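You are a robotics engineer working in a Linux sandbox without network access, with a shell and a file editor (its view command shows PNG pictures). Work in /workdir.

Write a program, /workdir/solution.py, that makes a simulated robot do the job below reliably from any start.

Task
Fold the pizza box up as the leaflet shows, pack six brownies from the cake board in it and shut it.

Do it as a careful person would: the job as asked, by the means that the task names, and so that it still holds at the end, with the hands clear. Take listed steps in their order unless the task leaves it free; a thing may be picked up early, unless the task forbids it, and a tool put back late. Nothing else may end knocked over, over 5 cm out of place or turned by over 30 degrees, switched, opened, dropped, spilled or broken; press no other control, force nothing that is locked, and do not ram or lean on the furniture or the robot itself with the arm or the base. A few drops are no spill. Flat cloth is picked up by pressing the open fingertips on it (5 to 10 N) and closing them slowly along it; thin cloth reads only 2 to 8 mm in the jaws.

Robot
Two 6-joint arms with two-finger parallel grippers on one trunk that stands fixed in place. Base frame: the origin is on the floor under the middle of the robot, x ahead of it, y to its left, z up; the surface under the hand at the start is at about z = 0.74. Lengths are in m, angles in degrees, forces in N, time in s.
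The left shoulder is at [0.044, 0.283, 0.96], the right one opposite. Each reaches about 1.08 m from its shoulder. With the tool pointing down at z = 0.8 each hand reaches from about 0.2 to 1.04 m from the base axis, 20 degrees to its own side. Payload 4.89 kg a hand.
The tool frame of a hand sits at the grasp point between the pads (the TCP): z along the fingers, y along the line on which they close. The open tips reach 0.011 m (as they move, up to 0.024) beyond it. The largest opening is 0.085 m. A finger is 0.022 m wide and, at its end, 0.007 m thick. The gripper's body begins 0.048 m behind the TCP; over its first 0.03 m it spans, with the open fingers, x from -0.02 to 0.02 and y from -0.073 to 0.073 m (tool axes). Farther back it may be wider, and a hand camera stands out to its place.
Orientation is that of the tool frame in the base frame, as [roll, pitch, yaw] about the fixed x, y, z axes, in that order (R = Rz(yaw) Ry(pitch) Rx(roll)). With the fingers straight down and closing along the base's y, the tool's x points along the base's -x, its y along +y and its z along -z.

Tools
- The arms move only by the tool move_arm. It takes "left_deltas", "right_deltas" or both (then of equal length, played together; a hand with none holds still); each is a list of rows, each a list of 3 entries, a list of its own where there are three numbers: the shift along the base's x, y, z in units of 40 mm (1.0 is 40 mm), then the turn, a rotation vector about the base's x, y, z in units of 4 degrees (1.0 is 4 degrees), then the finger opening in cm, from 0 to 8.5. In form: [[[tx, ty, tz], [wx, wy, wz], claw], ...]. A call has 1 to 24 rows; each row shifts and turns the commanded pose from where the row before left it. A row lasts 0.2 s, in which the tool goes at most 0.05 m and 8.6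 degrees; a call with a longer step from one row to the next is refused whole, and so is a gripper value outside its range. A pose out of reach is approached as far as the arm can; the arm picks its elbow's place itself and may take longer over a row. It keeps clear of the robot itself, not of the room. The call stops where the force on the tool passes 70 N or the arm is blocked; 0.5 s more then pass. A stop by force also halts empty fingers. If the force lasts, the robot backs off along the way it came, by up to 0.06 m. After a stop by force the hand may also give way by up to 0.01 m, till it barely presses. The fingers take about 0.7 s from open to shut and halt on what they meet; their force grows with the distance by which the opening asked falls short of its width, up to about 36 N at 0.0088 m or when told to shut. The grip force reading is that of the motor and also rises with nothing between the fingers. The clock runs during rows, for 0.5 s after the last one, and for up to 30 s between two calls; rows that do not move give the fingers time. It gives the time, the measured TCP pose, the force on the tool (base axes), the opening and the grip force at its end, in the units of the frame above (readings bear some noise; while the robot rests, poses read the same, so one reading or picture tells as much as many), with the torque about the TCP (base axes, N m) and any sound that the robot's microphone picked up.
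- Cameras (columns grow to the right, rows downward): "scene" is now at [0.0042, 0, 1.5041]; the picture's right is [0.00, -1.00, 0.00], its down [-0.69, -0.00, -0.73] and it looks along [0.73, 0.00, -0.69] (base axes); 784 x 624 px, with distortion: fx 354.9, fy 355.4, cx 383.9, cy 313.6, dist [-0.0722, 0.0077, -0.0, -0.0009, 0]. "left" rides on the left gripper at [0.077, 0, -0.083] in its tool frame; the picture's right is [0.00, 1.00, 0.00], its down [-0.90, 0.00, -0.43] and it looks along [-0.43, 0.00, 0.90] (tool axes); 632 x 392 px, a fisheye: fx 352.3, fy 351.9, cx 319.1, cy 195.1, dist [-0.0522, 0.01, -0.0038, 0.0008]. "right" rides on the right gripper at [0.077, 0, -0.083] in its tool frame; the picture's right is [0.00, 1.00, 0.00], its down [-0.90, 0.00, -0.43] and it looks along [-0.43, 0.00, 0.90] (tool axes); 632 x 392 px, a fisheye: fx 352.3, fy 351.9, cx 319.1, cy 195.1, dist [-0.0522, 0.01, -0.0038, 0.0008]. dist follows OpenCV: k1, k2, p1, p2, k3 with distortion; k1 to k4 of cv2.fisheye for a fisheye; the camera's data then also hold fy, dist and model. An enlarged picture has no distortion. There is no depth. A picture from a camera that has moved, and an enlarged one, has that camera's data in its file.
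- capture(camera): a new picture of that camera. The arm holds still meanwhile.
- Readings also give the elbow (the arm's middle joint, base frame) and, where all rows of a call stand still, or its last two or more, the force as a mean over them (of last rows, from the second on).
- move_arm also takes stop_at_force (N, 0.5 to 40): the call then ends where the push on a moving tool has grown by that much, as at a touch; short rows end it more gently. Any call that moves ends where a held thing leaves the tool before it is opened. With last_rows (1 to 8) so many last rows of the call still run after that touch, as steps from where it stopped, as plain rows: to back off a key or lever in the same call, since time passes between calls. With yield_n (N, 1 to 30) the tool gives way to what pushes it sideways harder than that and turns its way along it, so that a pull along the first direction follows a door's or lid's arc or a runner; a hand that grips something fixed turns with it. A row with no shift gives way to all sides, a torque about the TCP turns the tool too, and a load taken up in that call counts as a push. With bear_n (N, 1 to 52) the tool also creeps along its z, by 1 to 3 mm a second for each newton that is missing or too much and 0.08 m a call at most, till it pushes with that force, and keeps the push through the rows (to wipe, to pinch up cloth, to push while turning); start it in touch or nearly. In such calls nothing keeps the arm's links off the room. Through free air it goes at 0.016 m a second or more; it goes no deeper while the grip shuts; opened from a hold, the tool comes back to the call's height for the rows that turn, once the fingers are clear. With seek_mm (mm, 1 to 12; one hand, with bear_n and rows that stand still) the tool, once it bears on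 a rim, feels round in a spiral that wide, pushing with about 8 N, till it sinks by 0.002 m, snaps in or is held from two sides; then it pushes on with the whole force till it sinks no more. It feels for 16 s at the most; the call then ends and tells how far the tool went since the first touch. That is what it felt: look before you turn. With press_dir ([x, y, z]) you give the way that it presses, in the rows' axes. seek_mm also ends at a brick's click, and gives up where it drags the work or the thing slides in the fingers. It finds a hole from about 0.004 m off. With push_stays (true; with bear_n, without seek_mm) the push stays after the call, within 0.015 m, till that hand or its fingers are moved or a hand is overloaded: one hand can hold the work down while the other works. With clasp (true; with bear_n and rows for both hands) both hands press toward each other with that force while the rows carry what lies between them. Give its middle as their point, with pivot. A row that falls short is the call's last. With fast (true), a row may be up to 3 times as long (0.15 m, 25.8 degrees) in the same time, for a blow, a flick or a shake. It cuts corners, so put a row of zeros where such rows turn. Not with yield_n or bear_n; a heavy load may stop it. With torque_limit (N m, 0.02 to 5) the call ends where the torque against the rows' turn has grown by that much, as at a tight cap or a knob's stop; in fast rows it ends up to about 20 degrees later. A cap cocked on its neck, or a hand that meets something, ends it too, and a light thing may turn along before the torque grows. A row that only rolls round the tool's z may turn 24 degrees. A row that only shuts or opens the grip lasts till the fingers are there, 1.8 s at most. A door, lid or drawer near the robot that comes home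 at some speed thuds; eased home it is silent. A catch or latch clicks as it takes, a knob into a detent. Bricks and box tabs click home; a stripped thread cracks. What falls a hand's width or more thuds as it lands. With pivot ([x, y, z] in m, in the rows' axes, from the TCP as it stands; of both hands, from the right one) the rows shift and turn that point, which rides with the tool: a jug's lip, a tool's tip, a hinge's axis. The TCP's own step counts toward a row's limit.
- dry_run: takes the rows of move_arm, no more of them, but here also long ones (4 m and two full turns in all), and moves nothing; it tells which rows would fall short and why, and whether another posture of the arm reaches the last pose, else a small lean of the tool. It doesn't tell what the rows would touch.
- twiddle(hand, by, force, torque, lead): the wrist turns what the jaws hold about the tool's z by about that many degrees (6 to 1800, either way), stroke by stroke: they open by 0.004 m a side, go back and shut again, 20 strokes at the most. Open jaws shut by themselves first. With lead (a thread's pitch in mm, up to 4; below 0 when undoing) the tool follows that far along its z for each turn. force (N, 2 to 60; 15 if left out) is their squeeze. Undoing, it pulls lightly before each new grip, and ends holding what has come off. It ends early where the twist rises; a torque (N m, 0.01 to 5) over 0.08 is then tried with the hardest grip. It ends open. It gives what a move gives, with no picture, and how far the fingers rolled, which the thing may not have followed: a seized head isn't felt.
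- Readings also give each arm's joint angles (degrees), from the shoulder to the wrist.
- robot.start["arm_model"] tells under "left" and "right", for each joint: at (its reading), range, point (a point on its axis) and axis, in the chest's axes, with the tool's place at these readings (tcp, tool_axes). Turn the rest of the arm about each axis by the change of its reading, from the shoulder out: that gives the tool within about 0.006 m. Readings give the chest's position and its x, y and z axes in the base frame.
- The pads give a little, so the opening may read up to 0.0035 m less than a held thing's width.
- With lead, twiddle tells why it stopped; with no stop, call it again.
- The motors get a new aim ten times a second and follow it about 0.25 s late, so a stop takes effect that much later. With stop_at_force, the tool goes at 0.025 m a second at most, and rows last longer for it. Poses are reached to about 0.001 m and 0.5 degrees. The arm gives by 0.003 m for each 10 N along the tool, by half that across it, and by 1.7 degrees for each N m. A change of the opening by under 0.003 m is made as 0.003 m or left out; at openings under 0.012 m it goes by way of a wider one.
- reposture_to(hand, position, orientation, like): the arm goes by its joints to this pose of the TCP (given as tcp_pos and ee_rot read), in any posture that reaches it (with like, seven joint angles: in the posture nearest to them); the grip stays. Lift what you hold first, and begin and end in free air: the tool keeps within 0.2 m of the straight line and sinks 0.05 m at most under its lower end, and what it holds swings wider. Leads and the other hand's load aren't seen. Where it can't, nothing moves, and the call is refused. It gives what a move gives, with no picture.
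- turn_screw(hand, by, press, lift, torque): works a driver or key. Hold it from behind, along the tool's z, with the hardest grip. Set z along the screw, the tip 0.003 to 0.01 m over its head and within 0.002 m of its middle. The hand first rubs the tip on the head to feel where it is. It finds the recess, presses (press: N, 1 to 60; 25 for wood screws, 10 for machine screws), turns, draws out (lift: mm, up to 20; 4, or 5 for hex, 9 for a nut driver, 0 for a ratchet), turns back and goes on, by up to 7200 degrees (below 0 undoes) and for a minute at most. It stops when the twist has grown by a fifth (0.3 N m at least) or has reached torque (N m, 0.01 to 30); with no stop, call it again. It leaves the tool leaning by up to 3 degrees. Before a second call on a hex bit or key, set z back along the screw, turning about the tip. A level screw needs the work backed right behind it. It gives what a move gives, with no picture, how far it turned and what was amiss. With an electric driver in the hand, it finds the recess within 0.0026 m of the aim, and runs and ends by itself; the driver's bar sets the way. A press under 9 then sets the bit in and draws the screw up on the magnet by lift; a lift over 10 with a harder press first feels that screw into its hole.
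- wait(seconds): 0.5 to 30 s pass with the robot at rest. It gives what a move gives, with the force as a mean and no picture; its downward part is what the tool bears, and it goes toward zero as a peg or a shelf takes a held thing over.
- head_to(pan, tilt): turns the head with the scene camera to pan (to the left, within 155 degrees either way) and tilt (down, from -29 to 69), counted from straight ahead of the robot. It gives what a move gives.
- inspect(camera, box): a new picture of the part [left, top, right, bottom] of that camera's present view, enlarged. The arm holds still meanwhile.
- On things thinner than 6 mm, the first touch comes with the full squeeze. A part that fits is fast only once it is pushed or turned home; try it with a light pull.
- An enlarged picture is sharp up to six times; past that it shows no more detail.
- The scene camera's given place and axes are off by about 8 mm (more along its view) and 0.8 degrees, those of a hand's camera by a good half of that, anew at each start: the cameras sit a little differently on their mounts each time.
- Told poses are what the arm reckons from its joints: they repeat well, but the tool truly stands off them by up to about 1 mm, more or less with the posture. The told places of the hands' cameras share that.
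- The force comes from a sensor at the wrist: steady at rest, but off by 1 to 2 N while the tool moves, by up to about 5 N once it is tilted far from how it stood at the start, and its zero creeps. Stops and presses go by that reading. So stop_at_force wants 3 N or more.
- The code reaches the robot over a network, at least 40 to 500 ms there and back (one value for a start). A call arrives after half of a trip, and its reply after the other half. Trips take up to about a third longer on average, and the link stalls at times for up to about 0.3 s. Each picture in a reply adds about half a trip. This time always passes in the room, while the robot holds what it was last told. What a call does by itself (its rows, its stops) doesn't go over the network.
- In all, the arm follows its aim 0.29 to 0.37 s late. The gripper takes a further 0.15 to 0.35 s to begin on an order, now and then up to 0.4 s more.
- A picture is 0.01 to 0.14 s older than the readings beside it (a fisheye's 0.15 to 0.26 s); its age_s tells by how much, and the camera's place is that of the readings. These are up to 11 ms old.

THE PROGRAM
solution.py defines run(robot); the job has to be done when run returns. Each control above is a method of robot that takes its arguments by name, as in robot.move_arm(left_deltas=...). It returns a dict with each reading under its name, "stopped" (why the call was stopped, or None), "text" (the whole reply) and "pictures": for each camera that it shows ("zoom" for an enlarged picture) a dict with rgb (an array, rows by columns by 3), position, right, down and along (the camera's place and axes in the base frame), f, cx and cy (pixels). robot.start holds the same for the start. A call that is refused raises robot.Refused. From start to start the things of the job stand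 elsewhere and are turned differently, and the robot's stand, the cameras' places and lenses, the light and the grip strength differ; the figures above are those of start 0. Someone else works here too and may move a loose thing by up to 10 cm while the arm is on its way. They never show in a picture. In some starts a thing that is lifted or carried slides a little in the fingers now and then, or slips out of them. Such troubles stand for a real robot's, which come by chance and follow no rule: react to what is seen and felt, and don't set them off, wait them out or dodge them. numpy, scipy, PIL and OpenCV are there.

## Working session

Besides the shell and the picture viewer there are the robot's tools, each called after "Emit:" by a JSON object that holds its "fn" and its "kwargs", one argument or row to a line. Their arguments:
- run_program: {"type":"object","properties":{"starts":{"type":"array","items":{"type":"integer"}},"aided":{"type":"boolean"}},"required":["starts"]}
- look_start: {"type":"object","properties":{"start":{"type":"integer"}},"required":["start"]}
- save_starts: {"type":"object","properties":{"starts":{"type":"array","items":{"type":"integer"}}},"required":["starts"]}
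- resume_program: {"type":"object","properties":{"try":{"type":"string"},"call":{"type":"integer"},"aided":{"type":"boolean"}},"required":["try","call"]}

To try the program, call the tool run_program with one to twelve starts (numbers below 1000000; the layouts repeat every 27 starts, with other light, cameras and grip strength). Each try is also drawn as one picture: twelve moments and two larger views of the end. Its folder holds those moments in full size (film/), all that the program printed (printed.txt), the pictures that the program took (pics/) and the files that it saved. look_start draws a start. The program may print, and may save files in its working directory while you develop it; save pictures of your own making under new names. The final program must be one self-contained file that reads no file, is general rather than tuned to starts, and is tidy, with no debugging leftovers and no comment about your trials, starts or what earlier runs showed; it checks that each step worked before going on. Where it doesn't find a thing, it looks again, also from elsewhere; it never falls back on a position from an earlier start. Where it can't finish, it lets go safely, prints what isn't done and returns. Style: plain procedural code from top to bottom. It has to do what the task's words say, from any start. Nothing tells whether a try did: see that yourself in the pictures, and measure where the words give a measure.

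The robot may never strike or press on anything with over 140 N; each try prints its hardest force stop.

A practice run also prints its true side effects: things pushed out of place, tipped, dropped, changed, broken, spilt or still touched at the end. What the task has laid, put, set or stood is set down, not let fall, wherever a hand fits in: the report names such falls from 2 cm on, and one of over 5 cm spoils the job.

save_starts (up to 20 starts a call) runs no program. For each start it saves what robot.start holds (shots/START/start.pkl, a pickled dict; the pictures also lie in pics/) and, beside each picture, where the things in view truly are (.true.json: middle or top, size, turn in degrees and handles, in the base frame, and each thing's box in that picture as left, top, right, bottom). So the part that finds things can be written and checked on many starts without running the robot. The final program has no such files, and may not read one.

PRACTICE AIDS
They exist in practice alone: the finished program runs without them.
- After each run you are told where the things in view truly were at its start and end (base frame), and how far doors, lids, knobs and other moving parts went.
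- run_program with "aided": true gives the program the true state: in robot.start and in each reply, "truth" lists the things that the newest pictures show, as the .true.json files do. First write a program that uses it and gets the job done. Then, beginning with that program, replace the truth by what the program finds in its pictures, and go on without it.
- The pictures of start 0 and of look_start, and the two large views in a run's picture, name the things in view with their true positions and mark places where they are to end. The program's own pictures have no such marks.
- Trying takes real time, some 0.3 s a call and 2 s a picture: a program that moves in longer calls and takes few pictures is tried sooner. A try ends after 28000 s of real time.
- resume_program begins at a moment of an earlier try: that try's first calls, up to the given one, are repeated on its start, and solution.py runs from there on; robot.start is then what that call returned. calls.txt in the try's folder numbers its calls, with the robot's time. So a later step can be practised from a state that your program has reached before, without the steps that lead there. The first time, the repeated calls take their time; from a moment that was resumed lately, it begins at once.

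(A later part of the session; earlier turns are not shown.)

```bash
cd /workdir && cat src/c_motion.py
```

```text
# ---------------------------------------------------------------- motion, all in the box frame

def box_axes():
    return rot(EZ, S.state['yaw'])


def to_room(point):
    return box_axes() @ point + [S.state['x'], S.state['y'], TABLE]


def to_box(point):
    return box_axes().T @ (np.array(point) - [S.state['x'], S.state['y'], TABLE])


def reached(hand):
    return to_box(S.reading[hand + '_tcp_pos'])


def aimed(hand):
    return to_box(S.aim[hand][0])


def force(hand):
    return box_axes().T @ S.reading[hand + '_ft_force']


def grip(hand):
    return S.reading[hand + '_grip_width']


def sync(hand):
    """Takes the hand's measured pose as the one that the next rows start from."""
    turn = Rotation.from_euler('xyz', S.reading[hand + '_ee_rot'], degrees=True).as_matrix()
    S.aim[hand][:2] = np.array(S.reading[hand + '_tcp_pos']), turn


def leg(hand, point, turn=None, opening=None):
    """Shift, rotation vector and opening that lead from the hand's aim to a waypoint, its new aim."""
    old_point, old_turn, old_opening = S.aim[hand]
    S.aim[hand] = [old_point if point is None else to_room(point),
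                   old_turn if turn is None else box_axes() @ turn,
                   old_opening if opening is None else opening]
    spin = Rotation.from_matrix(S.aim[hand][1] @ old_turn.T).as_rotvec(degrees=True)
    return S.aim[hand][0] - old_point, spin, float(S.aim[hand][2])


def move(paths, step=0.04, turn=8.0, **options):
    """Plays a list of waypoints (point, tool axes, opening) for each hand in paths; None keeps a value.

    Returns why the robot stopped early, or None.
    """
    rows = {hand: [] for hand in paths}
    for i in range(max(map(len, paths.values()))):
        legs = {hand: leg(hand, *path[min(i, len(path) - 1)]) for hand, path in paths.items()}
        size = max(max(np.linalg.norm(shift) / step, np.linalg.norm(spin) / turn) for shift, spin, _ in legs.values())
        count = max(1, int(np.ceil(size - 1e-6)))
        for hand, (shift, spin, opening) in legs.items():
            rows[hand] += [[(shift / count / 0.04).tolist(), (spin / count / 4).tolist(), opening]] * count
    if 'press_dir' in options:
        options['press_dir'] = (box_axes() @ options['press_dir']).tolist()
    for first in range(0, max(map(len, rows.values())), 24):
        S.reading = S.robot.move_arm(**{hand + '_deltas': rows[hand][first:first + 24] for hand in rows}, **options)
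        S.clicks += S.reading['text'].count('click')
        if S.reading['stopped']:
            break
    stopped = S.reading['stopped']
    for hand in paths:
        astray = np.linalg.norm(reached(hand) - aimed(hand)) > 0.004 and np.linalg.norm(force(hand)) < 4
        if stopped or astray or 'bear_n' in options:
            sync(hand)
    if stopped and 'left the tool' in stopped:
        raise Slipped('something slipped in the fingers')
    if stopped and 'stop_at_force' not in options:
        raise Failed('the arm was stopped: ' + stopped)
    return stopped


def shift(hand, offset, opening=None, **options):
    return move({hand: [(aimed(hand) + offset, None, opening)]}, **options)


def jaws(hand, opening):
    move({hand: [(None, None, opening)]})


def rise(hands, height):
    """Takes the hands straight up, till their TCPs are at least that high."""
    for _ in range(2):
        low = [hand for hand in hands if reached(hand)[2] < height - 0.01]
        if low:
            move({hand: [((*aimed(hand)[:2], height),)] for hand in low})


def bear(hand, newtons, direction=-EZ, rows=6):
    """Presses with a force that stays until this hand is moved again."""
    move({hand: [(None,)] * rows}, bear_n=newtons, push_stays=True, press_dir=direction)


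def touch_card(hand):
    """Lowers the fingertips on to a panel that lies on the table."""
    move({hand: [((*aimed(hand)[:2], 0.04),)]}, step=0.02)
    if not shift(hand, -0.04 * EZ, step=0.002, stop_at_force=4):
        raise Failed('there is no card under the fingers')


def pin(hand, newtons):
    """Holds the box down from where the hand hovers, and looks where it lies now."""
    touch_card(hand)
    bear(hand, newtons)
    require(look() < 0.015, 'the box moved as it was being held down')


def hover(paths, anywhere=False):
    """Follows the waypoints, and the box too for as long as it is seen to have moved."""
    move(paths)
    for _ in range(4):
        moved = look()
        require(anywhere or in_place(0.03, 9), 'the box is not where it was put')
        for hand in paths:
            if np.linalg.norm(S.aim[hand][0] - S.reading[hand + '_tcp_pos']) > 0.002:
                sync(hand)
        move({hand: path[-1:] for hand, path in paths.items()})
        if moved < 0.005:
            return
    raise Failed('the box does not lie still')


def park(hands=HANDS):
    rise(hands, 0.2)
    move({hand: [(to_box(PARKED[hand]), down(-S.state['yaw']))] for hand in hands})


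def require(condition, trouble):
    if not condition:
        raise Failed(trouble)


def in_place(distance, angle):
    """Is the box this near to the place chosen for the work?"""
    x, y, yaw = (S.work[key] - S.state[key] for key in POSE)
    return np.hypot(x, y) < distance and abs(yaw) < angle


def holds_card(hand):
    return 0.0012 < grip(hand) < 0.005


def take_panel(hand, holding, angles, opening, back):
    """Feels for a loose panel at one angle after another, and tells at which it is gripped.

    holding(angle, opening, back) is the waypoint that lies back from the grip at that angle.
    """
    for angle in angles:
        move({hand: [holding(angle, opening, back)]})
        if not move({hand: [holding(angle, opening)]}, step=0.01, stop_at_force=8):
            jaws(hand, 0)
            if holds_card(hand):
                return angle
            jaws(hand, opening)
        move({hand: [holding(angle, opening, back)]})
    raise Failed('the fingers do not find a panel')


# ---------------------------------------------------------------- looking

POSE = {'x': 0.03, 'y': 0.03, 'yaw': 5.0}


def mount(camera, size):
    return {(camera, i): size * (0.008 if i < 3 else 0.8) for i in range(6)}


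def snapshot(camera):
    S.robot.wait(seconds=0.5)
    return prepared(S.robot.capture(camera=camera)['pictures'][camera], camera)


def turn_head(pan, tilt):
    S.reading = S.robot.head_to(pan=pan, tilt=tilt)
    S.scene = snapshot('scene')


def zoom(middle, half):
    """An enlarged picture of the head camera that reaches half to each side of a point in the room."""
    limit = np.array(S.scene['rgb'].shape[1::-1]) - 1
    size = half * S.scene['f'] / np.linalg.norm(middle - S.scene['position']) * np.array([1, 0.8])
    centre = np.clip(project(S.scene, S.state, middle), size, limit - size)
    box = [int(value) for value in (*(centre - size), *(centre + size))]
    return prepared(S.robot.inspect(camera='scene', box=box)['pictures']['zoom'], 'scene')


def zoom_on_box(wider=0.0):
    corners = outline(S.state)
    return zoom((corners.min(0) + corners.max(0)) / 2, np.ptp(corners[:, 1]) / 2 + 0.08 + wider)


def expect(angles, loose=True):
    """Notes how hinges stand now; the loose ones are fitted anew in every picture."""
    S.state.update(angles)
    S.loose = (S.loose - set(angles)) | (set(angles) if loose else set())


def folds(stride):
    """The box as it is thought to lie, with every slope that its loose walls and lid might have."""
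    keys = [key for key in ('front', 'back', 'lid') if key in S.loose]
    return [{**S.state, **dict(zip(keys, slopes))} for slopes in product(range(0, 91, stride), repeat=len(keys))]


def fit_box(pic, starts, reaches=(0.012, 0.005, 0.002)):
    """Fits the box to a picture from each start; takes over the best match, if there is one."""
    spread = {**POSE, **dict.fromkeys(sorted(S.loose, key=str), 8.0)}
    state, quality = max((fit([pic], start, spread, reaches) for start in starts), key=lambda result: result[1])
    if quality:
        S.state.update({key: state[key] for key in (*POSE, 'front', 'back', 'lid')})
    return quality


def locate(pic):
    """Looks for the box all over a picture."""
    start = search(pic, [S.state, *folds(30)], S.state['yaw'] + np.arange(-45, 46, 5.0))
    return fit_box(pic, [start], (0.02, 0.012, 0.005, 0.002))


def look():
    """Finds the box anew and tells how far any corner of its floor is from where it was thought to be."""
    corners = [(s * HALF_X, e * HALF_Y, 0) for s in (-1, 1) for e in (-1, 1)]
    before = [to_room(corner) for corner in corners]
    pic = zoom_on_box()
    starts = [S.state]
    if S.loose & {'front', 'back', 'lid'}:
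        starts.append(max(folds(6), key=lambda state: cover(pic, state)))
    require(fit_box(pic, starts) or locate(zoom_on_box(0.14)), 'the box is not to be seen')
    return max(np.linalg.norm(to_room(corner) - place) for corner, place in zip(corners, before))


def view_from_above(x, y, yaw):
    """A picture that the left hand's camera takes from high over this place."""
    point = np.array([x, y, TABLE + 0.34]) - down(yaw) @ [0.077, 0, -0.083]
    move({'left': [(to_box(point), down(yaw - S.state['yaw']), 8.5)]})
    return snapshot('left')


def look_round():
    """Finds the box when it may be anywhere, if need be with the left hand's camera."""
    if not locate(zoom_on_box(0.25)):
        locate(view_from_above(0.6, S.state['y'] + 0.05, 0))
        park(['left'])
    look()


def find_blank(attempt):
    """Finds the flat blank and, from views of it from three sides, how the cameras sit on their mounts."""
    park()
    turn_head(8 + 8 * attempt, 44)
    S.state = search(S.scene, [S.state], np.arange(-90, 90, 5.0))
    S.state = fit([zoom_on_box()], S.state, POSE, (0.025, 0.012, 0.005))[0]
    x, y, _ = to_room((0, 0.075, 0))
    views = [view_from_above(min(x, 0.7), y - 0.21, 80), view_from_above(min(x - 0.1, 0.66), y, 0),
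             view_from_above(min(x, 0.7), y + 0.21, -80)]
    park(['left'])
    state = fit(views, S.state, POSE, (0.035, 0.02, 0.01))[0]
    state, seen_by_hand = fit(views, state, {**POSE, **mount('left', 0.6)})
    state, seen_by_head = fit([zoom_on_box()], state, mount('scene', 1), (0.04, 0.025, 0.012, 0.005, 0.002))
    believable = all(abs(state[key]) < 4 * spread for key, spread in mount('scene', 1).items())
    require(seen_by_hand and seen_by_head and believable, 'the flat box is not to be seen')
    S.state = state


def brownies_near(middle, half):
    return find_brownies(zoom(middle, half + 0.03), S.state, middle, half)


def table_edge():
    """How far ahead the table begins in front of the board; 0 if that is not to be seen."""
    middle = np.array([0.6, S.board[1] + 0.02, TABLE])
    pic = zoom(middle, 0.22)
    grid, uv, _ = level_view(pic, S.state, middle, 0.11, 0.002)
    off_table = (sample(pic['bare'], uv).mean(1) < 0.3) & (grid[:, 0, 0] < S.board_corners[:, 0].min())
    return max(grid[off_table, 0, 0] + 0.025, default=0)


def in_box(place):
    return (np.abs(to_box(place)[:2]) < (HALF_X, HALF_Y)).all()


def find_board(attempt):
    """Finds the six brownies, and from them the outline of their board."""
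    if attempt:
        turn_head(8 - 5 * attempt, 44)
    rough = brownies_near(np.array([0.75, S.state['y'] - 0.3 - 0.05 * attempt, TABLE]), 0.38)
    require(rough, 'no brownie is to be seen')
    S.board = np.median([place for place, _ in rough], 0)
    places = np.array([place[:2] for place, _ in brownies_near(S.board, 0.19 + 0.04 * attempt)], np.float32)
    require(len(places) >= len(SLOTS), 'six brownies are not to be seen')
    middle, size, turn = cv2.minAreaRect(places)
    S.board_corners = cv2.boxPoints((middle, np.add(size, 0.075), turn))
```

```bash
cd /workdir && cat src/d_tray.py
```

```text
# ---------------------------------------------------------------- sides, ears and front wall

def under_leaflet():
    """The points along the blank's far edge beyond which there is card instead of table."""
    pic = zoom_on_box()
    rims = [RIMS[name] for name in (('ear', 1, -1), ('side', 1), ('ear', 1, 1), ('wing', 1))]
    points = np.vstack([(rim + 0.005 * outward)[outward[:, 0] > 0.7] for rim, outward in rims])
    uv = project(pic, S.state, [[to_room(point) for point in points]])
    return points[sample(pic['card'], uv)[0] > 0.5]


def free_blank(attempt):
    """Eases the leaflet off the blank if it stands on its edge, as it would be dragged along."""
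    covered = under_leaflet()
    if len(covered) < 3:
        return
    turn, holder = down(0, (-1, 0.5), 42), down(0, (-0.6, -1), 38)
    y = covered[:, 1].max() - 0.025
    goal = np.array([HALF_X + WALL + 0.008 + 0.004 * attempt, y, 0.014]) - turn @ (0, 0, TIP)
    held = np.array([-0.06, np.clip(y - 0.1, -0.06, 0.06), 0])
    hover({'left': [(goal + (-0.06, 0.02, 0.1), turn, 0)],
           'right': [(held + 0.14 * EZ, holder, 0), (held + 0.09 * EZ, holder, 0)]}, anywhere=True)
    pin('right', 50)
    move({'left': [(goal - 0.06 * EX,)]})
    zero = force('left')
    for _ in range(4):
        move({'left': [(goal,)] * 8}, step=0.003)
        if np.linalg.norm(force('left') - zero) < 5 and look() < 0.003:
            break
    shift('left', (-0.05, 0, 0.03))
    park()
    look()
    require(len(under_leaflet()) < 3, 'the leaflet stands on the flat box')


def slide_blank():
    """Slides and turns the blank under the open left fingers, till it lies at the place of work."""
    spot = (0 if S.state['side', -1] else -0.08, 0.112)
    for _ in range(5):
        if in_place(0.012, 3.5):
            return
        hover({'left': [((*spot, 0.14), down(), 8.5), ((*spot, 0.08), down(), 8.5)]}, anywhere=True)
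        touch_card('left')
        height = reached('left')[2]
        move({'left': [(None,)] * 3}, bear_n=8)
        S.state.update(S.work, yaw=S.work['yaw'] + 0.15 * (S.work['yaw'] - S.state['yaw']))
        move({'left': [((*spot, height), down())]}, step=0.008, turn=3, bear_n=8)
        rise(['left'], 0.14)
        look()
    require(in_place(0.02, 6), 'the flat box does not follow the fingers')


def place_blank(attempt):
    """Brings the blank to where both arms reach all of it, clear of the board."""
    if not S.work:
        nearest = min(outline(S.state)[:, 0].min(), S.board_corners[:, 0].min())
        S.work = {'x': np.clip(nearest + 0.085, 0.7, 0.735),
                  'y': max(0.18, S.board_corners[:, 1].max() + 0.225), 'yaw': 3.0}
    slide_blank()


def seat(hand, edge, out, newtons):
    """Presses the flank of the shut fingers against a cut edge; tells whether it is there, down by the table."""
    point = edge + out * (FINGER + 0.005)
    move({hand: [(point + (TIP + 0.004) * EZ,)]}, step=0.01)
    on_table = shift(hand, -0.0055 * EZ, step=0.001, stop_at_force=3)
    height = (reached(hand)[2] if on_table else TIP) - 0.0005
    require(height < TIP + 0.0015, 'the fingers do not get down beside an edge')
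    move({hand: [(point + height * EZ,)]})
    met = shift(hand, -0.016 * out, step=0.0012, stop_at_force=5)
    if met:
        bear(hand, newtons, -out)
    return met


def arc(hand, out, radius, first, last, ease=0.0, **options):
    """Carries the hand up round a crease; out is the direction from the crease to the hand."""
    start = aimed(hand) - radius * (out * cos(first) + EZ * sin(first))
    angles = np.linspace(first, last, int((last - first) / 2.5) + 1)[1:]
    move({hand: [(start + radius * (out * cos(a) + EZ * sin(a)) + out * ease * (a - first) / (last - first),)
                 for a in angles]}, **options)


def fold_side(attempt, s):
    """Lifts a side by friction on its edge and creases it far past upright, as it springs back."""
    y, out = 0.035, s * EX
    holder = down(0, (-0.3 * s - 0.3, -1), 35)
    hover({'left': [((s * 0.17, y, 0.14), down(), 0), ((s * 0.17, y, 0.1), down(), 0)],
           'right': [((-0.01 * s, -0.08, 0.14), holder, 0), ((-0.01 * s, -0.05, 0.1), holder, 0)]})
    pin('right', 45)
    edge = np.array([s * (HALF_X + WALL), y, 0])
    move({'left': [(edge + out * (FINGER + 0.005) + 0.035 * EZ,)]})
    zero = force('left')
    for newtons in np.arange(16.0, 23, 2) + attempt:
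        lifted = not seat('left', edge, out, newtons)
        if not lifted:
            arc('left', out, WALL, 0, 24, bear_n=newtons, press_dir=-out)
            lifted = (force('left') - zero) @ out > 3
        move({'left': [((edge[0] + s * (FINGER + 0.012), y, aimed('left')[2]),)]}, step=0.008)
        look()
        if lifted:
            break
    if seat('left', edge, out, 10):
        arc('left', out, WALL, 8, 60, 0.002)

    def pushing(a):
        return ((s * (HALF_X + FINGER + 0.042 * cos(a) + 0.001 * sin(a)), y,
                 TIP + 0.001 + 0.042 * sin(a) - 0.001 * cos(a)),)

    expect({('side', s): 82, ('ear', s, -1): -28, ('ear', s, 1): -28})
    move({'left': [pushing(90)]}, step=0.004)
    move({'left': [pushing(a) for a in range(95, 156, 5)]})
    folded = np.linalg.norm(force('left') - zero) > 3.5
    move({'left': [pushing(a) for a in (159, 163, 166)]})
    move({'left': [pushing(a) for a in range(150, 59, -15)]})
    rise(HANDS, 0.14)
    if not folded:
        expect({('side', s): 0, ('ear', s, -1): 0, ('ear', s, 1): 0})
    require(folded, 'a side does not come up')


def fold_ear(attempt, s, e):
    """Takes an ear between the jaws and swings it in, far past its place."""
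    if reached('right')[2] > 0.05:
        holder = down(90, (0, -1), 40)
        hover({'right': [((-0.02, -0.19, 0.14), holder, 0), ((-0.02, -0.18, 0.09), holder, 0)]})
        pin('right', 10)
    else:
        look()
        require(in_place(0.03, 9), 'the box is not where it was put')
    leaning = rot(EY, s * (2 if (s, e) == (1, -1) else 8))

    def holding(a, opening, above=0.0):
        swing = rot(EZ, s * e * a)
        point = np.array([0, e * EAR_Y, 0.022 + TIP + above]) + swing @ [0, e * 0.047, 0]
        return leaning @ point + [s * HALF_X, 0, CARD / 2], leaning @ swing @ down(-s * e * 90), opening

    first = take_panel('left', holding, (-25, 25, 70), 5.5, 0.07)
    expect({('ear', s, e): 83})
    move({'left': [holding(a, 0) for a in np.linspace(first, 158, 27)[1:]]})
    held = holds_card('left')
    move({'left': [holding(a, 0) for a in np.linspace(158, 85, 10)[1:]]})
    jaws('left', 2)
    move({'left': [holding(85, 2, 0.09)]})
    require(held, 'an ear slipped from the fingers')


def lift_front(attempt):
    """Lifts the front wall with the inner wall, by friction on the inner wall's short edge."""
    holder, edge = down(-90, (0, 1), 35), np.array([-INNER_X, -0.185, 0])
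    beside = edge - EX * 0.023
    rise(HANDS, 0.14)
    hover({'left': [((0, -0.04, 0.15), holder, 0), ((0, -0.05, 0.1), holder, 0)],
           'right': [(beside + 0.14 * EZ, down(), 0), (beside + 0.1 * EZ, down(), 0)]})
    pin('left', 48)
    expect({'front': S.state['front']})
    radius = -edge[1] - HALF_Y
    for newtons in np.arange(13.0, 18, 2) + attempt:
        if S.state['front'] > 28:
            break
        move({'right': [(beside + 0.04 * EZ,)]})
        require(seat('right', edge, -EX, newtons), 'the fingers do not meet the inner wall')
        for first, last, ease in ((0, 12, 0), (12, 40, 0), (40, 88, 3)):
            if force('right')[0] < -4:
                arc('right', -EY, radius, first, last, bear_n=newtons - ease, press_dir=EX)
        move({'right': [((beside[0] - 0.005, *aimed('right')[1:]),)]}, step=0.008)
        move({'right': [(beside + [-0.005, -0.06, 0.12],)]})
        look()
    rise(HANDS, 0.15)
    require(S.state['front'] > 28, 'the front wall does not come up')


def pin_floor():
    """Holds the floor down with the left hand, leaving the front wall free."""
    if reached('left')[2] > 0.05:
        holder = down(0, (0, 1), 35)
        hover({'left': [((0, 0.035, 0.15), holder, 0), ((0, 0.035, 0.11), holder, 0)]})
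        pin('left', 30)


def bend_inner_wall(attempt):
    """Creases the inner wall, so that pressing on it later rolls it over and doesn't flatten the front."""
    pin_floor()

    def holding(front, bend, opening, back=0.0):
        point = (np.array([-0.02, -HALF_Y, CARD / 2]) + WALL * across(180 - front)
                 + WALL_TOP * across(180 - front - 0.15 * bend) + 0.03 * across(180 - front - bend))
        turn = rot(EX, 90 - front - bend) @ rot(EY, -20)
        return point + turn @ EZ * (TIP + back), turn @ down(), opening

    front = S.state['front']
    move({'right': [((-0.12, -0.2, 0.15), None, 4.5)]})
    take_panel('right', lambda *grasp: holding(front, *grasp), (0, 40), 4.5, 0.05)
    expect({'inner': 46})
    move({'right': [holding(*angles, 0) for angles in ((39, 30), (35, 60), (25, 85), (15, 105))]}, turn=5, step=0.005)
    held = holds_card('right')
    move({'right': [holding(30, 52, 0)]}, turn=5, step=0.005)
    jaws('right', 3)
    move({'right': [holding(30, 52, 3, 0.05)]})
    require(held, 'the inner wall slipped from the fingers')
    expect({'front': 36})


def roll_front(attempt):
    """The right hand stands the front wall up and bears on its top, the left rolls the inner wall down."""
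    pin_floor()
    turn = down(90, (0, -1), 30)

    def behind_ridge(front, off=0.0):
        point = (np.array([-0.018, -HALF_Y, CARD / 2]) + (WALL + WALL_TOP) * across(180 - front)
                 + (CARD / 2 + off) * across(270 - front))
        slid = FINGER * np.clip((90 - front) / 40, 0, 1)
        return point + rot(EX, 30) @ [0, -slid, TIP + 0.002], turn, 0

    start = behind_ridge(30, 0.015)[0]
    move({'right': [(start + [0, -0.03, 0.08], turn, 0), (start + [0, -0.01, 0], turn, 0)]})
    move({'right': [behind_ridge(a) for a in range(30, 91, 5)]})
    bear('right', 20)
    rise(['left'], 0.15)
    expect({'front': 90, 'top': 4, 'inner': 58})
    look()
    for s in (1, -1):
        beside, against = (np.array([s * (HALF_X + CARD / 2 + FINGER + gap), 0.035, TIP + 0.035]) for gap in (0.02, -0.002))
        move({'left': [(beside + 0.08 * EZ, down()), (beside,)]})
        move({'left': [(against,)]}, step=0.005)
        move({'left': [(beside,), (beside + 0.08 * EZ,)]})

    def on_inner_wall(bend):
        ridge = np.array([0.024, -HALF_Y, CARD / 2 + WALL]) + WALL_TOP * across(90 - np.clip(bend - 100, 0, 80))
        point = ridge + 0.039 * across(90 - bend) + (CARD / 2 + FINGER * abs(sin(bend - 125))) * across(180 - bend)
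        return point + TIP * across(55), down(-90, (0, 1), 35), 0

    point, axes, _ = on_inner_wall(60)
    move({'left': [(point + (0, 0.02, 0.04), axes, 0), (point + 0.03 * EZ,)]})
    for first, last in ((60, 120), (125, 140), (145, 160), (165, 170), (175, 180), (185, 185)):
        move({'left': [on_inner_wall(bend) for bend in range(first, last + 1, 5)]})
        require(np.linalg.norm(force('left')) < 50, 'the inner wall jams')
    bear('left', 8, -EY, 8)
    for first, last, newtons in ((30, 15, 25), (15, 0, 35), (0, 0, 50)):
        sync('right')
        tip = reached('right') - TIP * across(90 + first)
        move({'right': [(tip + TIP * across(90 + a), down(90, (0, -1), a)) for a in np.linspace(first, last, 7)[1:]]},
             bear_n=newtons, push_stays=True, press_dir=-EZ)
    sync('left')
    shift('left', (0, 0.005, 0), step=0.003)
    rise(['right'], 0.11)
    move({'right': [((-0.02, -0.18, 0.16),)]})
    shift('left', (0, 0.025, 0.03))
    rise(HANDS, 0.16)
    require(S.clicks >= 2, 'the tabs of the inner wall do not click into their slots')
    expect(dict.fromkeys(['front', 'top', 'inner', *[key for s in (-1, 1) for key in (('side', s), ('ear', s, -1))]], 89.5), False)
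    S.rolled = True
    S.work.update(y=max(0.18, S.board_corners[:, 1].max() + 0.16), yaw=8.0)
```

```bash
cd /workdir && cat src/e_lid.py
```

```text
# ---------------------------------------------------------------- back wall, lid, wings and flap

def on_front_wall(tilt, opening=0, above=0.0):
    return tilted(np.array([0, -0.0828, 0.048 + above]), tilt), rot(EX, tilt) @ down(), opening


def take_tray():
    """Grips the finished front wall with the right hand."""
    if S.tray_held:
        return
    rise(['right'], 0.14)
    hover({'right': [on_front_wall(0, 4, 0.1), on_front_wall(0, 4, 0.06)]}, anywhere=True)
    touched = move({'right': [on_front_wall(0, 4)]}, step=0.005, stop_at_force=8)
    require(not touched, 'the fingers do not fit over the front wall')
    jaws('right', 0)
    require(0.005 < grip('right') < 0.012, 'the front wall is not between the fingers')
    S.tray_held = True


def tilt_tray(tilt):
    if tilt != S.state['tilt']:
        move({'right': [on_front_wall(a) for a in np.linspace(S.state['tilt'], tilt, 9)[1:]]})
        S.state['tilt'] = tilt


def slide_tray():
    """Takes the box by its front wall and, unless it is there, slides it to the place of work."""
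    take_tray()
    require(grip('right') > 0.005, 'the front wall slipped from the fingers')
    if not in_place(0.01, 3):
        tilt_tray(0)
        S.state.update(S.work)
        move({'right': [on_front_wall(0)]}, step=0.012, turn=3)


def release_tray():
    if S.tray_held:
        tilt_tray(0)
        jaws('right', 3)
        S.tray_held = False
        rise(['right'], 0.14)


def tuck_back_ear(attempt, s):
    """Creases a back ear further, so that it doesn't stand in the back wall's way."""
    move({'left': [((0, 0.2, 0.2), down(), 0)]})
    slide_tray()
    look()

    def pushing(a, height=0.022):
        along, behind = np.array([-s * sin(a), cos(a), 0]), np.array([s * cos(a), sin(a), 0])
        room = CARD / 2 + FINGER * abs(behind[0]) + 0.0135 * abs(behind[1])
        return (np.array([s * HALF_X, EAR_Y, height + TIP]) + 0.04 * along + room * behind,)

    move({'left': [pushing(65, 0.09), pushing(65)]})
    move({'left': [pushing(a) for a in np.linspace(65, 174, 14)]})
    move({'left': [pushing(a) for a in np.linspace(174, 80, 8)] + [pushing(80, 0.09)]})
    expect({('ear', s, 1): 91}, False)


def raise_lid(attempt):
    """Tips the box so that the flap lifts off the table, and raises lid and back wall from beneath."""
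    if attempt:
        for s in (-1, 1):
            tuck_back_ear(attempt, s)
    turn = down(0, (0, 1), 45)

    def beneath(a):
        return np.array([0, HALF_Y, CARD / 2]) + 0.225 * across(a) - 0.006 * across(a + 90) + TIP * across(45), turn

    move({'left': [((0, 0.2, 0.26), None, 0), ((0, 0.41, 0.24), turn)]})
    tilt_tray(14 + 2 * attempt)
    expect({'back': S.state['back'], 'lid': S.state['lid']})
    move({'left': [((0, 0.41, 0.075),), ((0, 0.335, 0.075),)]})
    move({'left': [beneath(a) for a in np.linspace(18, 35, 7)],
          'right': [on_front_wall(a) for a in np.linspace(S.state['tilt'] - 2, 0, 7)]})
    S.state['tilt'] = 0
    move({'left': [beneath(a) for a in range(40, 101, 5)]})
    move({'left': [beneath(a) for a in range(90, 19, -10)]})
    shift('left', 0.11 * across(10))
    rise(['left'], 0.3)
    expect({'back': 28, 'lid': 3})
    look()
    require(S.state['back'] > 10, 'the back wall does not come up')


def lid_frame(back, lid, tilt=0):
    """The middle of the lid's crease, the direction along the lid and that out of its inner face."""
    crease = tilted(np.array([0, HALF_Y, CARD / 2]) + WALL * across(back), tilt)
    return crease, across(tilt + back + lid), across(tilt + back + lid + 90)


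def offer_lid():
    """Tips the box so that the left hand can get at the lid's edges, and looks where they are."""
    slide_tray()
    tilt_tray(18)
    look()


def fold_wing(attempt, s):
    """Takes a wing by its front corner and creases it past square."""
    offer_lid()
    crease, along, inward = lid_frame(S.state['back'], S.state['lid'], S.state['tilt'])

    def holding(a, opening, back=0.0):
        out = s * cos(a) * EX + sin(a) * inward
        z = -(cos(8) * along + sin(8) * out)
        x = -s * (cos(8) * out - sin(8) * along)
        return crease + s * WING_X * EX + 0.125 * along + 0.031 * out - z * (TIP + back), tool(z, np.cross(z, x)), opening

    first = take_panel('left', holding, (0, 35, 60), 6.5, 0.12)
    expect({('wing', s): 55})
    move({'left': [holding(a, 0) for a in np.linspace(first, 110, 17)[1:]]})
    held = holds_card('left')
    move({'left': [holding(a, 0) for a in np.linspace(110, 55, 8)[1:]]})
    jaws('left', 2.5)
    move({'left': [holding(55, 2.5, 0.12)]})
    require(held, 'a wing slipped from the fingers')


def fold_flap(attempt):
    """Takes the flap and creases it past square while the box comes down level."""
    offer_lid()
    back, lid, tilt = (S.state[key] for key in ('back', 'lid', 'tilt'))

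    def holding(done, a, opening, off=0.0):
        tipped, slope = tilt * (1 - done), back + (12 - back) * done
        crease, along, _ = lid_frame(slope, lid, tipped)
        way = tipped + slope + lid + a
        return crease + LID * along + (0.022 + TIP + off) * across(way), rot(EX, way - 90) @ down(), opening

    first = take_panel('left', lambda *grasp: holding(0, *grasp), (0, 35, 60), 6.5, 0.08)
    expect({'flap': 65, 'back': 19, 'lid': 5})
    shares = np.linspace(0, 1, 20)[1:]
    move({'left': [holding(done, first + (125 - first) * done, 0) for done in shares],
          'right': [on_front_wall(tilt * (1 - done)) for done in shares]})
    S.state['tilt'] = 0
    held = holds_card('left')
    move({'left': [holding(1, a, 0) for a in np.linspace(125, 64, 10)[1:]]})
    jaws('left', 3)
    move({'left': [holding(1, 64, 3, 0.07)]})
    rise(['left'], 0.28)
    require(held, 'the flap slipped from the fingers')


# ---------------------------------------------------------------- brownies

def step_aside():
    """Takes the right hand to where it hides neither box nor board."""
    rise(['right'], 0.14)
    move({'right': [(to_box((0.66, S.board[1] - 0.27, 0.96)), down(90), 6.4)]})


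def bring_tray(attempt):
    """Sets the box beside the board, well on the table, where the right hand reaches both."""
    park(['left'])
    release_tray()
    step_aside()
    find_board(attempt)
    y = S.board_corners[:, 1].max() + 0.11
    farthest = min(0.79, RIGHT_BASE[0] - 0.033 + np.sqrt(0.9 ** 2 - (y - 0.02 - RIGHT_BASE[1]) ** 2))
    S.work.update(x=max(0.7, min(table_edge() + HALF_X + 0.02, farthest)), y=y, yaw=0.0)
    slide_tray()
    release_tray()


def survey():
    """The slots that are filled, and the brownies that stand anywhere else."""
    step_aside()
    look()
    require(in_place(0.03, 9), 'the box is not where it was put')
    inside = [brownie for brownie in brownies_near(to_room((0, 0, 0)), 0.14) if in_box(brownie[0])]
    for half in (0.19, 0.28, 0.38):
        loose = [brownie for brownie in brownies_near(S.board, half) if not in_box(brownie[0])]
        if len(inside) + len(loose) >= len(SLOTS):
            break
    filled = []
    for place, yaw in inside:
        slots = [slot for slot in SLOTS if (np.abs(to_box(place)[:2] - slot[:2]) < (0.011, 0.008)).all()]
        filled += slots
        if not slots:
            loose.append((place, yaw))
    return filled, loose


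def at_brownie(brownie, lean, above=0.0, opening=None):
    """The right hand at a brownie's place and turn in the room, or that much higher."""
    spin = rot(EZ, brownie[1] - S.state['yaw'])
    offset = (above + 0.003 + FINGER * sin(lean)) * EZ + GRIP_TIP * across(90 + lean)
    return to_box(brownie[0]) + spin @ offset, spin @ down(90, (0, -1), lean), opening


def on_floor(x, y):
    return to_room((x, y, CARD)), S.state['yaw']


def over_walls(brownie, lean):
    return at_brownie(brownie, lean, TABLE + WALL + 0.012 - brownie[0][2])


def holds_brownie():
    return np.mean([S.robot.wait(seconds=0.5)['right_finger_force'] for _ in range(4)]) > 0.4


def carry(waypoint, **options):
    """Moves the right hand with a brownie; so light a grip may be taken for a loss, so it feels for itself."""
    for _ in range(5):
        try:
            return move({'right': [waypoint]}, **options)
        except Slipped:
            require(holds_brownie(), 'a brownie slipped from the fingers')
    raise Failed('a brownie does not stay put in the fingers')


def set_down(brownie, lean):
    carry(at_brownie(brownie, lean, 0.001), step=0.003, stop_at_force=4)
    move({'right': [(None, None, 5.0)] * 4})


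def pick_up(brownie, lean):
    """Takes a brownie with a light grip; returns where it stood when the hand had come."""
    for _ in range(3):
        move({'right': [at_brownie(brownie, lean, 0.1, 6.4)]})
        place = brownie[0]
        brownie = min(brownies_near(place, 0.15), key=lambda seen: np.linalg.norm(seen[0] - place), default=brownie)
        if np.linalg.norm(brownie[0] - place) < 0.005:
            break
    move({'right': [at_brownie(brownie, lean, 0.06 if in_box(brownie[0]) else 0.03)]}, step=0.025)
    touched = move({'right': [at_brownie(brownie, lean)]}, step=0.004, stop_at_force=4)
    require(not touched, 'the fingers do not fit over a brownie')
    jaws('right', 4.9)
    carry((None, None, 4.15))
    require(holds_brownie(), 'no brownie is between the fingers')
    return brownie


def pack_brownie(attempt, slot):
    """Takes a brownie, first any that has strayed into the box, and sets it down in a slot."""
    filled, loose = survey()
    if slot in filled:
        return
    require(loose, 'no brownie is to be seen')
    x, y, lowered = slot
    lean = 14 if y > 0 else 0
    brownie = pick_up(max(loose, key=lambda b: in_box(b[0]) + np.linalg.norm(b[0][:2] - RIGHT_BASE)), lean)
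    try:
        carry(over_walls(brownie, lean), step=0.015)
        carry(over_walls(on_floor(x, lowered), lean), step=0.025)
        look()
        require(in_place(0.03, 9), 'the box is not where it was put')
        carry(over_walls(on_floor(x, lowered), lean), step=0.025)
        blocked = carry(at_brownie(on_floor(x, lowered), lean, 0.006), step=0.004, stop_at_force=4)
        require(not blocked, 'something is in the way in the box')
    except Failed:
        if holds_brownie():
            carry(((*aimed('right')[:2], over_walls(brownie, lean)[0][2]),), step=0.015)
            carry(over_walls(brownie, lean), step=0.025)
            set_down(brownie, lean)
        raise
    carry(at_brownie(on_floor(x, y), lean, 0.003), step=0.005)
    set_down(on_floor(x, y), lean)
    require(slot in survey()[0], 'a brownie is not in its place')


# ---------------------------------------------------------------- shutting

def palm(back, lid, out, far, slant, lean, off=0.0):
    """The open left hand: one fingertip lies on the lid's back, the other is at X = far.

    With slant, the far one reaches round the lid's edge on to the wing.
    """
    crease, along, inward = lid_frame(back, lid)
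    line = cos(slant) * EX + sin(slant) * inward
    z = -across(90 - lean)
    turn = tool(z - line * (z @ line), line)
    near = crease + out * along + EX * (far - 0.085 * line[0]) - inward * (0.001 + off + FINGER * abs(turn[:, 0] @ inward))
    return near + 0.0425 * line - 0.011 * turn[:, 2], turn, 8.5


def on_near_wing(back, lid, x):
    crease, along, inward = lid_frame(back, lid)
    turn = rot(EX, 15) @ down(0, (-1, 0), 25)
    return crease + 0.11 * along + 0.023 * inward + x * EX + turn @ [FINGER, 0, -TIP], turn, 0


def tuck_wings(attempt):
    """Swings the lid over with the left hand while both wings are held in, till they are inside the sides."""
    step_aside()
    look()
    back, lid = S.state['back'], S.state['lid']
    if back > 85 and lid > 50:
        return
    bent = np.clip(lid + 5, 13, 35)
    point, turn, opening = palm(back - 7, lid, 0.142, 0.0425, 0, 55)
    waiting = on_near_wing(80, bent, -0.16)
    hover({'left': [((0, 0.42, 0.26), turn, opening), (point + [0, 0.1, 0.03], turn, opening)],
           'right': [(waiting[0] + 0.05 * EZ, *waiting[1:])]})
    move({'left': [(point + [0, 0.06, 0.02],), (point,)]})
    move({'left': [palm(*slopes, 0.142, 0.0425, 0, 55) for slopes in np.linspace((back, lid), (80, bent), 13)]})
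    move({'left': [palm(80, bent, 0.11, 0.122, 0, 55)]}, step=0.015)

    def squeezing(slopes, x):
        return {'left': [palm(*pair, 0.11, x, 21, min(55, 180 - sum(pair))) for pair in slopes],
                'right': [on_near_wing(*pair, -x) for pair in slopes]}

    move(squeezing([(80, bent)], 0.122), step=0.015, turn=4)
    move(squeezing([(80, bent)], 0.088), step=0.005)
    swing = [*np.linspace((80, bent), (90, max(25, bent)), 7), *np.linspace((90, max(25, bent)), (90, 65), 13)[1:]]
    jammed = move(squeezing(swing[1:], 0.088), stop_at_force=14)
    move({'left': [(aimed('left') + 0.027 * EX,)], 'right': [(aimed('right') - 0.027 * EX,)]}, step=0.006)
    move({'left': [(aimed('left') + 0.05 * across(60),)], 'right': [((-0.16, -0.13, 0.18),)]})
    if not jammed:
        expect({'back': 90, 'lid': 63, ('wing', -1): 88, ('wing', 1): 88})
    step_aside()
    look()
    require(S.state['back'] > 85 and S.state['lid'] > 50, 'the wings do not go in between the sides')


def shoehorn(lid, flap):
    """The shut right fingers on the outside of the flap, above the front wall's top."""
    crease, along, _ = lid_frame(90, lid)
    way, turn = 90 + lid + flap, down(90, (0, -1), 15)
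    top = crease + LID * along
    point = top + across(way) * min(0.032, (top[2] - 0.066) / -sin(way)) - CARD / 2 * across(way + 90)
    return point + turn @ [FINGER, 0, -TIP], turn, 0


def shut_lid(attempt):
    """Lowers the lid while the right hand guides the flap in behind the front wall, then presses it home."""
    expect({'back': 90, ('wing', -1): 88, ('wing', 1): 88}, False)
    point, turn, _ = shoehorn(70, 50)
    hover({'left': [palm(90, 60, 0.1, 0.0425, 0, 25, 0.05)], 'right': [(point + [0, -0.1, 0.06], turn, 0)]})
    move({'left': [palm(90, 72, 0.1, 0.0425, 0, 25)]}, step=0.01, turn=4)
    move({'right': [(point + [0, -0.02, 0.03],), (point,)]})
    move({'right': [shoehorn(70, flap) for flap in range(55, 110, 6)]})
    angles = np.linspace(70, 80, 6)[1:]
    move({'left': [palm(90, a + 2 + 0.2 * (a - 70), 0.1, 0.0425, 0, 25) for a in angles],
          'right': [shoehorn(a, 179 - a) for a in angles]})
    move({'right': [(aimed('right') + [0, -0.03, 0.005],), (aimed('right') + [-0.05, -0.15, 0.1],)]}, step=0.02)
    move({'left': [palm(90, a, 0.1, 0.0425, 0, 25) for a in (86, 88, 90)]}, step=0.005)
    move({'left': [(None,)] * 8}, bear_n=12, press_dir=-EZ)
    home = reached('left')[2] < 0.069
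    park()
    require(home, 'the lid does not go down')
    expect({'flap': 89}, False)
    expect({'lid': 90})
    look()
    require(S.state['lid'] > 86, 'the lid does not stay shut')


# ---------------------------------------------------------------- the job

def clear_hands():
    """Lets go of whatever is held and takes both hands out of the way."""
    for hand in HANDS:
        sync(hand)
    for hand in HANDS:
        with suppress(*S.troubles):
            if hand == 'right' and S.tray_held:
                release_tray()
            elif 0.0012 < grip(hand) < 0.02:
                jaws(hand, 3)
                shift(hand, -0.05 * box_axes().T @ S.aim[hand][1][:, 2])
            elif 0.035 < grip(hand) < 0.046:
                jaws(hand, 5)
        with suppress(*S.troubles):
            rise([hand], 0.22)
    S.tray_held, S.state['tilt'] = False, 0
    with suppress(*S.troubles):
        park()


def recover():
    """Looks where the box has got to and, if need be, brings it back to the place of work."""
    look_round()
    if in_place(0.015, 5):
        return
    if S.rolled:
        slide_tray()
        release_tray()
    else:
        slide_blank()


STEPS = [
    ('finding the flat box', find_blank, ()),
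    ('finding the brownies', find_board, ()),
    ('freeing the flat box', free_blank, ()),
    ('laying the flat box within reach', place_blank, ()),
    *[('folding up the sides', fold_side, (s,)) for s in (-1, 1)],
    *[('folding in the ears', fold_ear, (s, e)) for e in (1, -1) for s in (-1, 1)],
    ('raising the front wall', lift_front, ()),
    ('creasing the inner wall', bend_inner_wall, ()),
    ('rolling the front wall over', roll_front, ()),
    *[('tucking in the back ears', tuck_back_ear, (s,)) for s in (-1, 1)],
    ('raising the lid', raise_lid, ()),
    *[('folding in the wings', fold_wing, (s,)) for s in (-1, 1)],
    ('folding in the flap', fold_flap, ()),
    ('bringing the box to the board', bring_tray, ()),
    *[('packing the brownies', pack_brownie, (slot,)) for slot in SLOTS],
    ('tucking in the wings', tuck_wings, ()),
    ('shutting the lid', shut_lid, ()),
]


def begin(robot):
    S.robot, S.reading = robot, robot.start
    S.troubles = (Failed, robot.Refused, ValueError, cv2.error)
    S.aim = {hand: [None, None, 8.5] for hand in HANDS}
    for hand in HANDS:
        sync(hand)
    S.state = dict.fromkeys(['tilt', *POSE, *HINGES, *mount('scene', 0), *mount('left', 0)], 0.0)
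    S.state['x'] = 0.75
    S.work, S.loose, S.clicks, S.rolled, S.tray_held = {}, set(), 0, False, False


def carry_out(step, arguments):
    """Tries a step up to four times; returns what went wrong if it never worked."""
    for attempt in range(4):
        try:
            if attempt and S.work:
                recover()
            step(attempt, *arguments)
            return None
        except S.troubles as error:
            trouble = error
            clear_hands()
    return trouble


def run(robot):
    begin(robot)
    for number, (_, step, arguments) in enumerate(STEPS):
        trouble = carry_out(step, arguments)
        if trouble:
            undone = dict.fromkeys(name for name, _, _ in STEPS[number:])
            print(f'Stopped because {trouble}. Not done: {", ".join(undone)}.')
            return
    print('The box is folded, packed with six brownies and shut.')
```

```bash
cd /workdir && cat dev/mk.py dev/hooks.py g dev/ed.py; df -h /workdir | tail -1; du -sh runs
```

```text
"""mk.py [final] [until=N] [resume=RUN:STEP]"""
import sys,glob,pickle
src=''.join(open(f).read() for f in sorted(glob.glob('/workdir/src/*.py')))
opt=dict((a.split('=')+[''])[:2] for a in sys.argv[1:])
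if 'final' not in opt:
    res=None
    if 'resume' in opt:
        run,n=opt['resume'].split(':'); d=glob.glob('/workdir/runs/%s*'%run)[0]
        snap=[s for s in pickle.load(open(d+'/snap.pkl','rb'))[0] if s[0]==int(n)][0]; res=pickle.dumps(snap); print('resume',d.split('/')[-1],'call',snap[1])
    src+=open('/workdir/dev/hooks.py').read()+'_RESUME=%r\n_UNTIL=%s\n'%(res,opt.get('until',99))
exec(compile(src,'solution.py','exec'),{})
open('/workdir/solution.py','w').write(src); print('built',src.count('\n'),'lines')


# ================================================================ DEV HOOKS
import sys as _sys, pickle as _pickle, time as _time, traceback as _tb
np.set_printoptions(precision=1,suppress=True,linewidth=200)
_D=SimpleNamespace(calls=0,truth={},now={},snaps=[],looks=[],pics=0)
def _log(*a):
    with open('log.txt','a') as f: print(*a,file=f)
def _ab(n): return ''.join(w[0] for w in n.split())
class _Robot:
    def __init__(s,r): s._r=r; s.start=r.start; s.Refused=r.Refused
    def __getattr__(s,n):
        def call(**k):
            _D.calls+=1; r=getattr(s._r,n)(**k)
            if 'truth' in r:
                _D.now={t['name'].replace('pizza box ',''):t for t in r['truth']}; _D.list=r['truth']; _D.truth.update(_D.now)
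            for l in r.get('text','').splitlines():
                if 'heard' in l: _log('   ',l)
            return r
        return call
def _angles(all=False):
    return ' '.join('%s=%.0f'%(_ab(n),t['now']) for n,t in sorted((_D.truth if all else _D.now).items()) if abs(t.get('now',0))>1.5 and (all or abs(t['now']-89.5)>2.5))
def _boxerr():
    b=_D.now.get('pizza box')
    if not b: return 'box?'
    d=to_box(b['centre'])*1000; return 'box(%.1f %.1f %.1f%s)'%(d[0],d[1],(b['yaw']-S.state['yaw']+90)%180-90,' tilt%d'%b['tilt'] if b['tilt'] else '')
def _where():
    f=_sys._getframe(2); names=[]
    while f and f.f_code.co_name not in ('carry_out','run','_carry'):
        if not f.f_code.co_name.startswith('_'): names.append((f.f_code.co_name,f.f_lineno))
        f=f.f_back
    return '%s:%d'%names[-1]+('/'+names[-2][0] if len(names)>1 else '') if names else '-'
_move0=move
def _move(paths,*a,**k):
    want={h:next((w[0] for w in p[::-1] if w[0] is not None),None) for h,p in paths.items()}
    try: return _move0(paths,*a,**k)
    finally:
        out=[]
        for h in paths:
            e=0 if want[h] is None or 'bear_n' in k or S.reading['stopped'] else np.linalg.norm(reached(h)-want[h])*1000
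            out.append('%s%s F%s w%.1f%s'%(h[0],reached(h)*1000,force(h),grip(h)*1000,' OFF%.0f'%e if e>3.5 else ''))
        _log('  m',_D.calls,_where(),*out,('STOP '+S.reading['stopped'][15:70]) if S.reading['stopped'] else '',_angles(),_boxerr())
move=_move
_fit0=fit
def _fit(pics,state,spread,*a):
    r=_fit0(pics,state,spread,*a); _D.fits.append(r)
    _D.looks.append((_D.calls,dict(state),dict(spread),a,r,dict(_D.now)))
    return r
fit=_fit
_D.fits=[]
_fb0=fit_box
def _fb(pic,starts,*a):
    _D.fits=[]; ok=_fb0(pic,starts,*a)
    _log('  LOOK',_D.calls,_where(),'ok' if ok else 'NOMATCH',_boxerr(),*['q%d '%q+' '.join('%s=%.0f'%(n,st[n]) for n in ('front','back','lid') if n in S.loose) for st,q in _D.fits],'| true',_angles())
    return ok
fit_box=_fb
_hb0=holds_brownie
def holds_brownie():
    f=[S.robot.wait(seconds=0.5)['right_finger_force'] for _ in range(4)]; _log('  HOLD',_where(),f,grip('right')); return np.mean(f)>0.4
_bn0=brownies_near
def _bn(m,h):
    r=_bn0(m,h); _log('  BR',_D.calls,_where(),h,[(np.round(to_box(q)*1000).astype(int).tolist(),round(y)) for q,y in r]); return r
brownies_near=_bn
_rec0=recover
def _rec():
    try: _rec0()
    except Exception as e:
        _log('FAIL recover',_D.calls,repr(e),'|',_angles(),_boxerr()); raise
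recover=_rec
_carry0=carry_out
def _carry(step,arguments):
    n=[i for i,s in enumerate(STEPS) if s[1] is step and s[2]==arguments][0]
    _D.snaps.append((n,_D.calls,{k:v for k,v in vars(S).items() if k not in ('robot','reading','scene','troubles')}))
    _D.snaps[-1]=_pickle.loads(_pickle.dumps(_D.snaps[-1]))
    _pickle.dump((_D.snaps,_D.looks),open('snap.pkl','wb'))
    def _step(attempt,*args):
        try: step(attempt,*args)
        except Exception as e:
            _log('FAIL',n,step.__name__,args,attempt,'call',_D.calls,e,'|',_angles(),_boxerr())
            if not isinstance(e,Failed): _log(_tb.format_exc())
            raise
    r=_carry0(_step,arguments)
    _log('STEP',n,step.__name__,arguments,'call',_D.calls,'t%.0f'%S.reading['clock'],'(%.3f %.3f %.1f)'%(S.state['x'],S.state['y'],S.state['yaw']),_boxerr(),_angles())
    return r
carry_out=_carry
_run0=run
def run(robot):
    global begin
    if _RESUME:
        n,_D.calls,saved=_pickle.loads(_RESUME); _begin0=begin
        def begin(r):
            S.troubles=(Failed,r.Refused,ValueError,cv2.error); S.robot=r; vars(S).update(saved); S.scene=snapshot('scene'); S.reading=r.wait(seconds=0.5)
        STEPS[:n]=[('-',(lambda *a:None),())]*n
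        global carry_out
        carry_out=lambda step,a:None if step.__name__=='<lambda>' else _carry(step,a)
    del STEPS[_UNTIL:]
    try: _run0(_Robot(robot))
    finally:
        _pickle.dump((_D.snaps,_D.looks),open('snap.pkl','wb'))
        _log('END',_angles(True),[(np.round(to_box(t['centre'])*1000).astype(int).tolist(),t['tilt']) for t in getattr(_D,'list',[]) if t['name']=='brownie'])
#!/bin/bash
# g RUN [pattern]: step summary (or matching lines) of the logs of a run
cd /workdir; for d in runs/$1*; do echo "== $d"; grep -E "${2:-^STEP|^FAIL|^END|NOMATCH|Error}" $d/log.txt | sed -E 's/ +/ /g; s/\[ /[/g; s/ \]/]/g' | cut -c1-${W:-210}; done
def sub(f,a,b,n=1):
    p='/workdir/src/'+f+'.py'; s=open(p).read()
    assert s.count(a)>=1,('missing',a[:60]); assert n==0 or s.count(a)==n,('count',s.count(a),a[:60])
    open(p,'w').write(s.replace(a,b))
def func(f,name,new):
    import re
    p='/workdir/src/'+f+'.py'; s=open(p).read(); i=s.index('def %s('%name)
    m=re.search(r'\n\n\n(?=\S)',s[i:]); j=i+m.start() if m else len(s.rstrip('\n'))
    s=s[:i]+new.strip('\n')+s[j:] if new else s[:i]+s[j+3:]
    open(p,'w').write(s)
/dev/vda        252G  3.0G   79G   4% /
1.6G	runs
```

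```bash
cd /workdir && python3 dev/mk.py
```

```text
built 1501 lines
```

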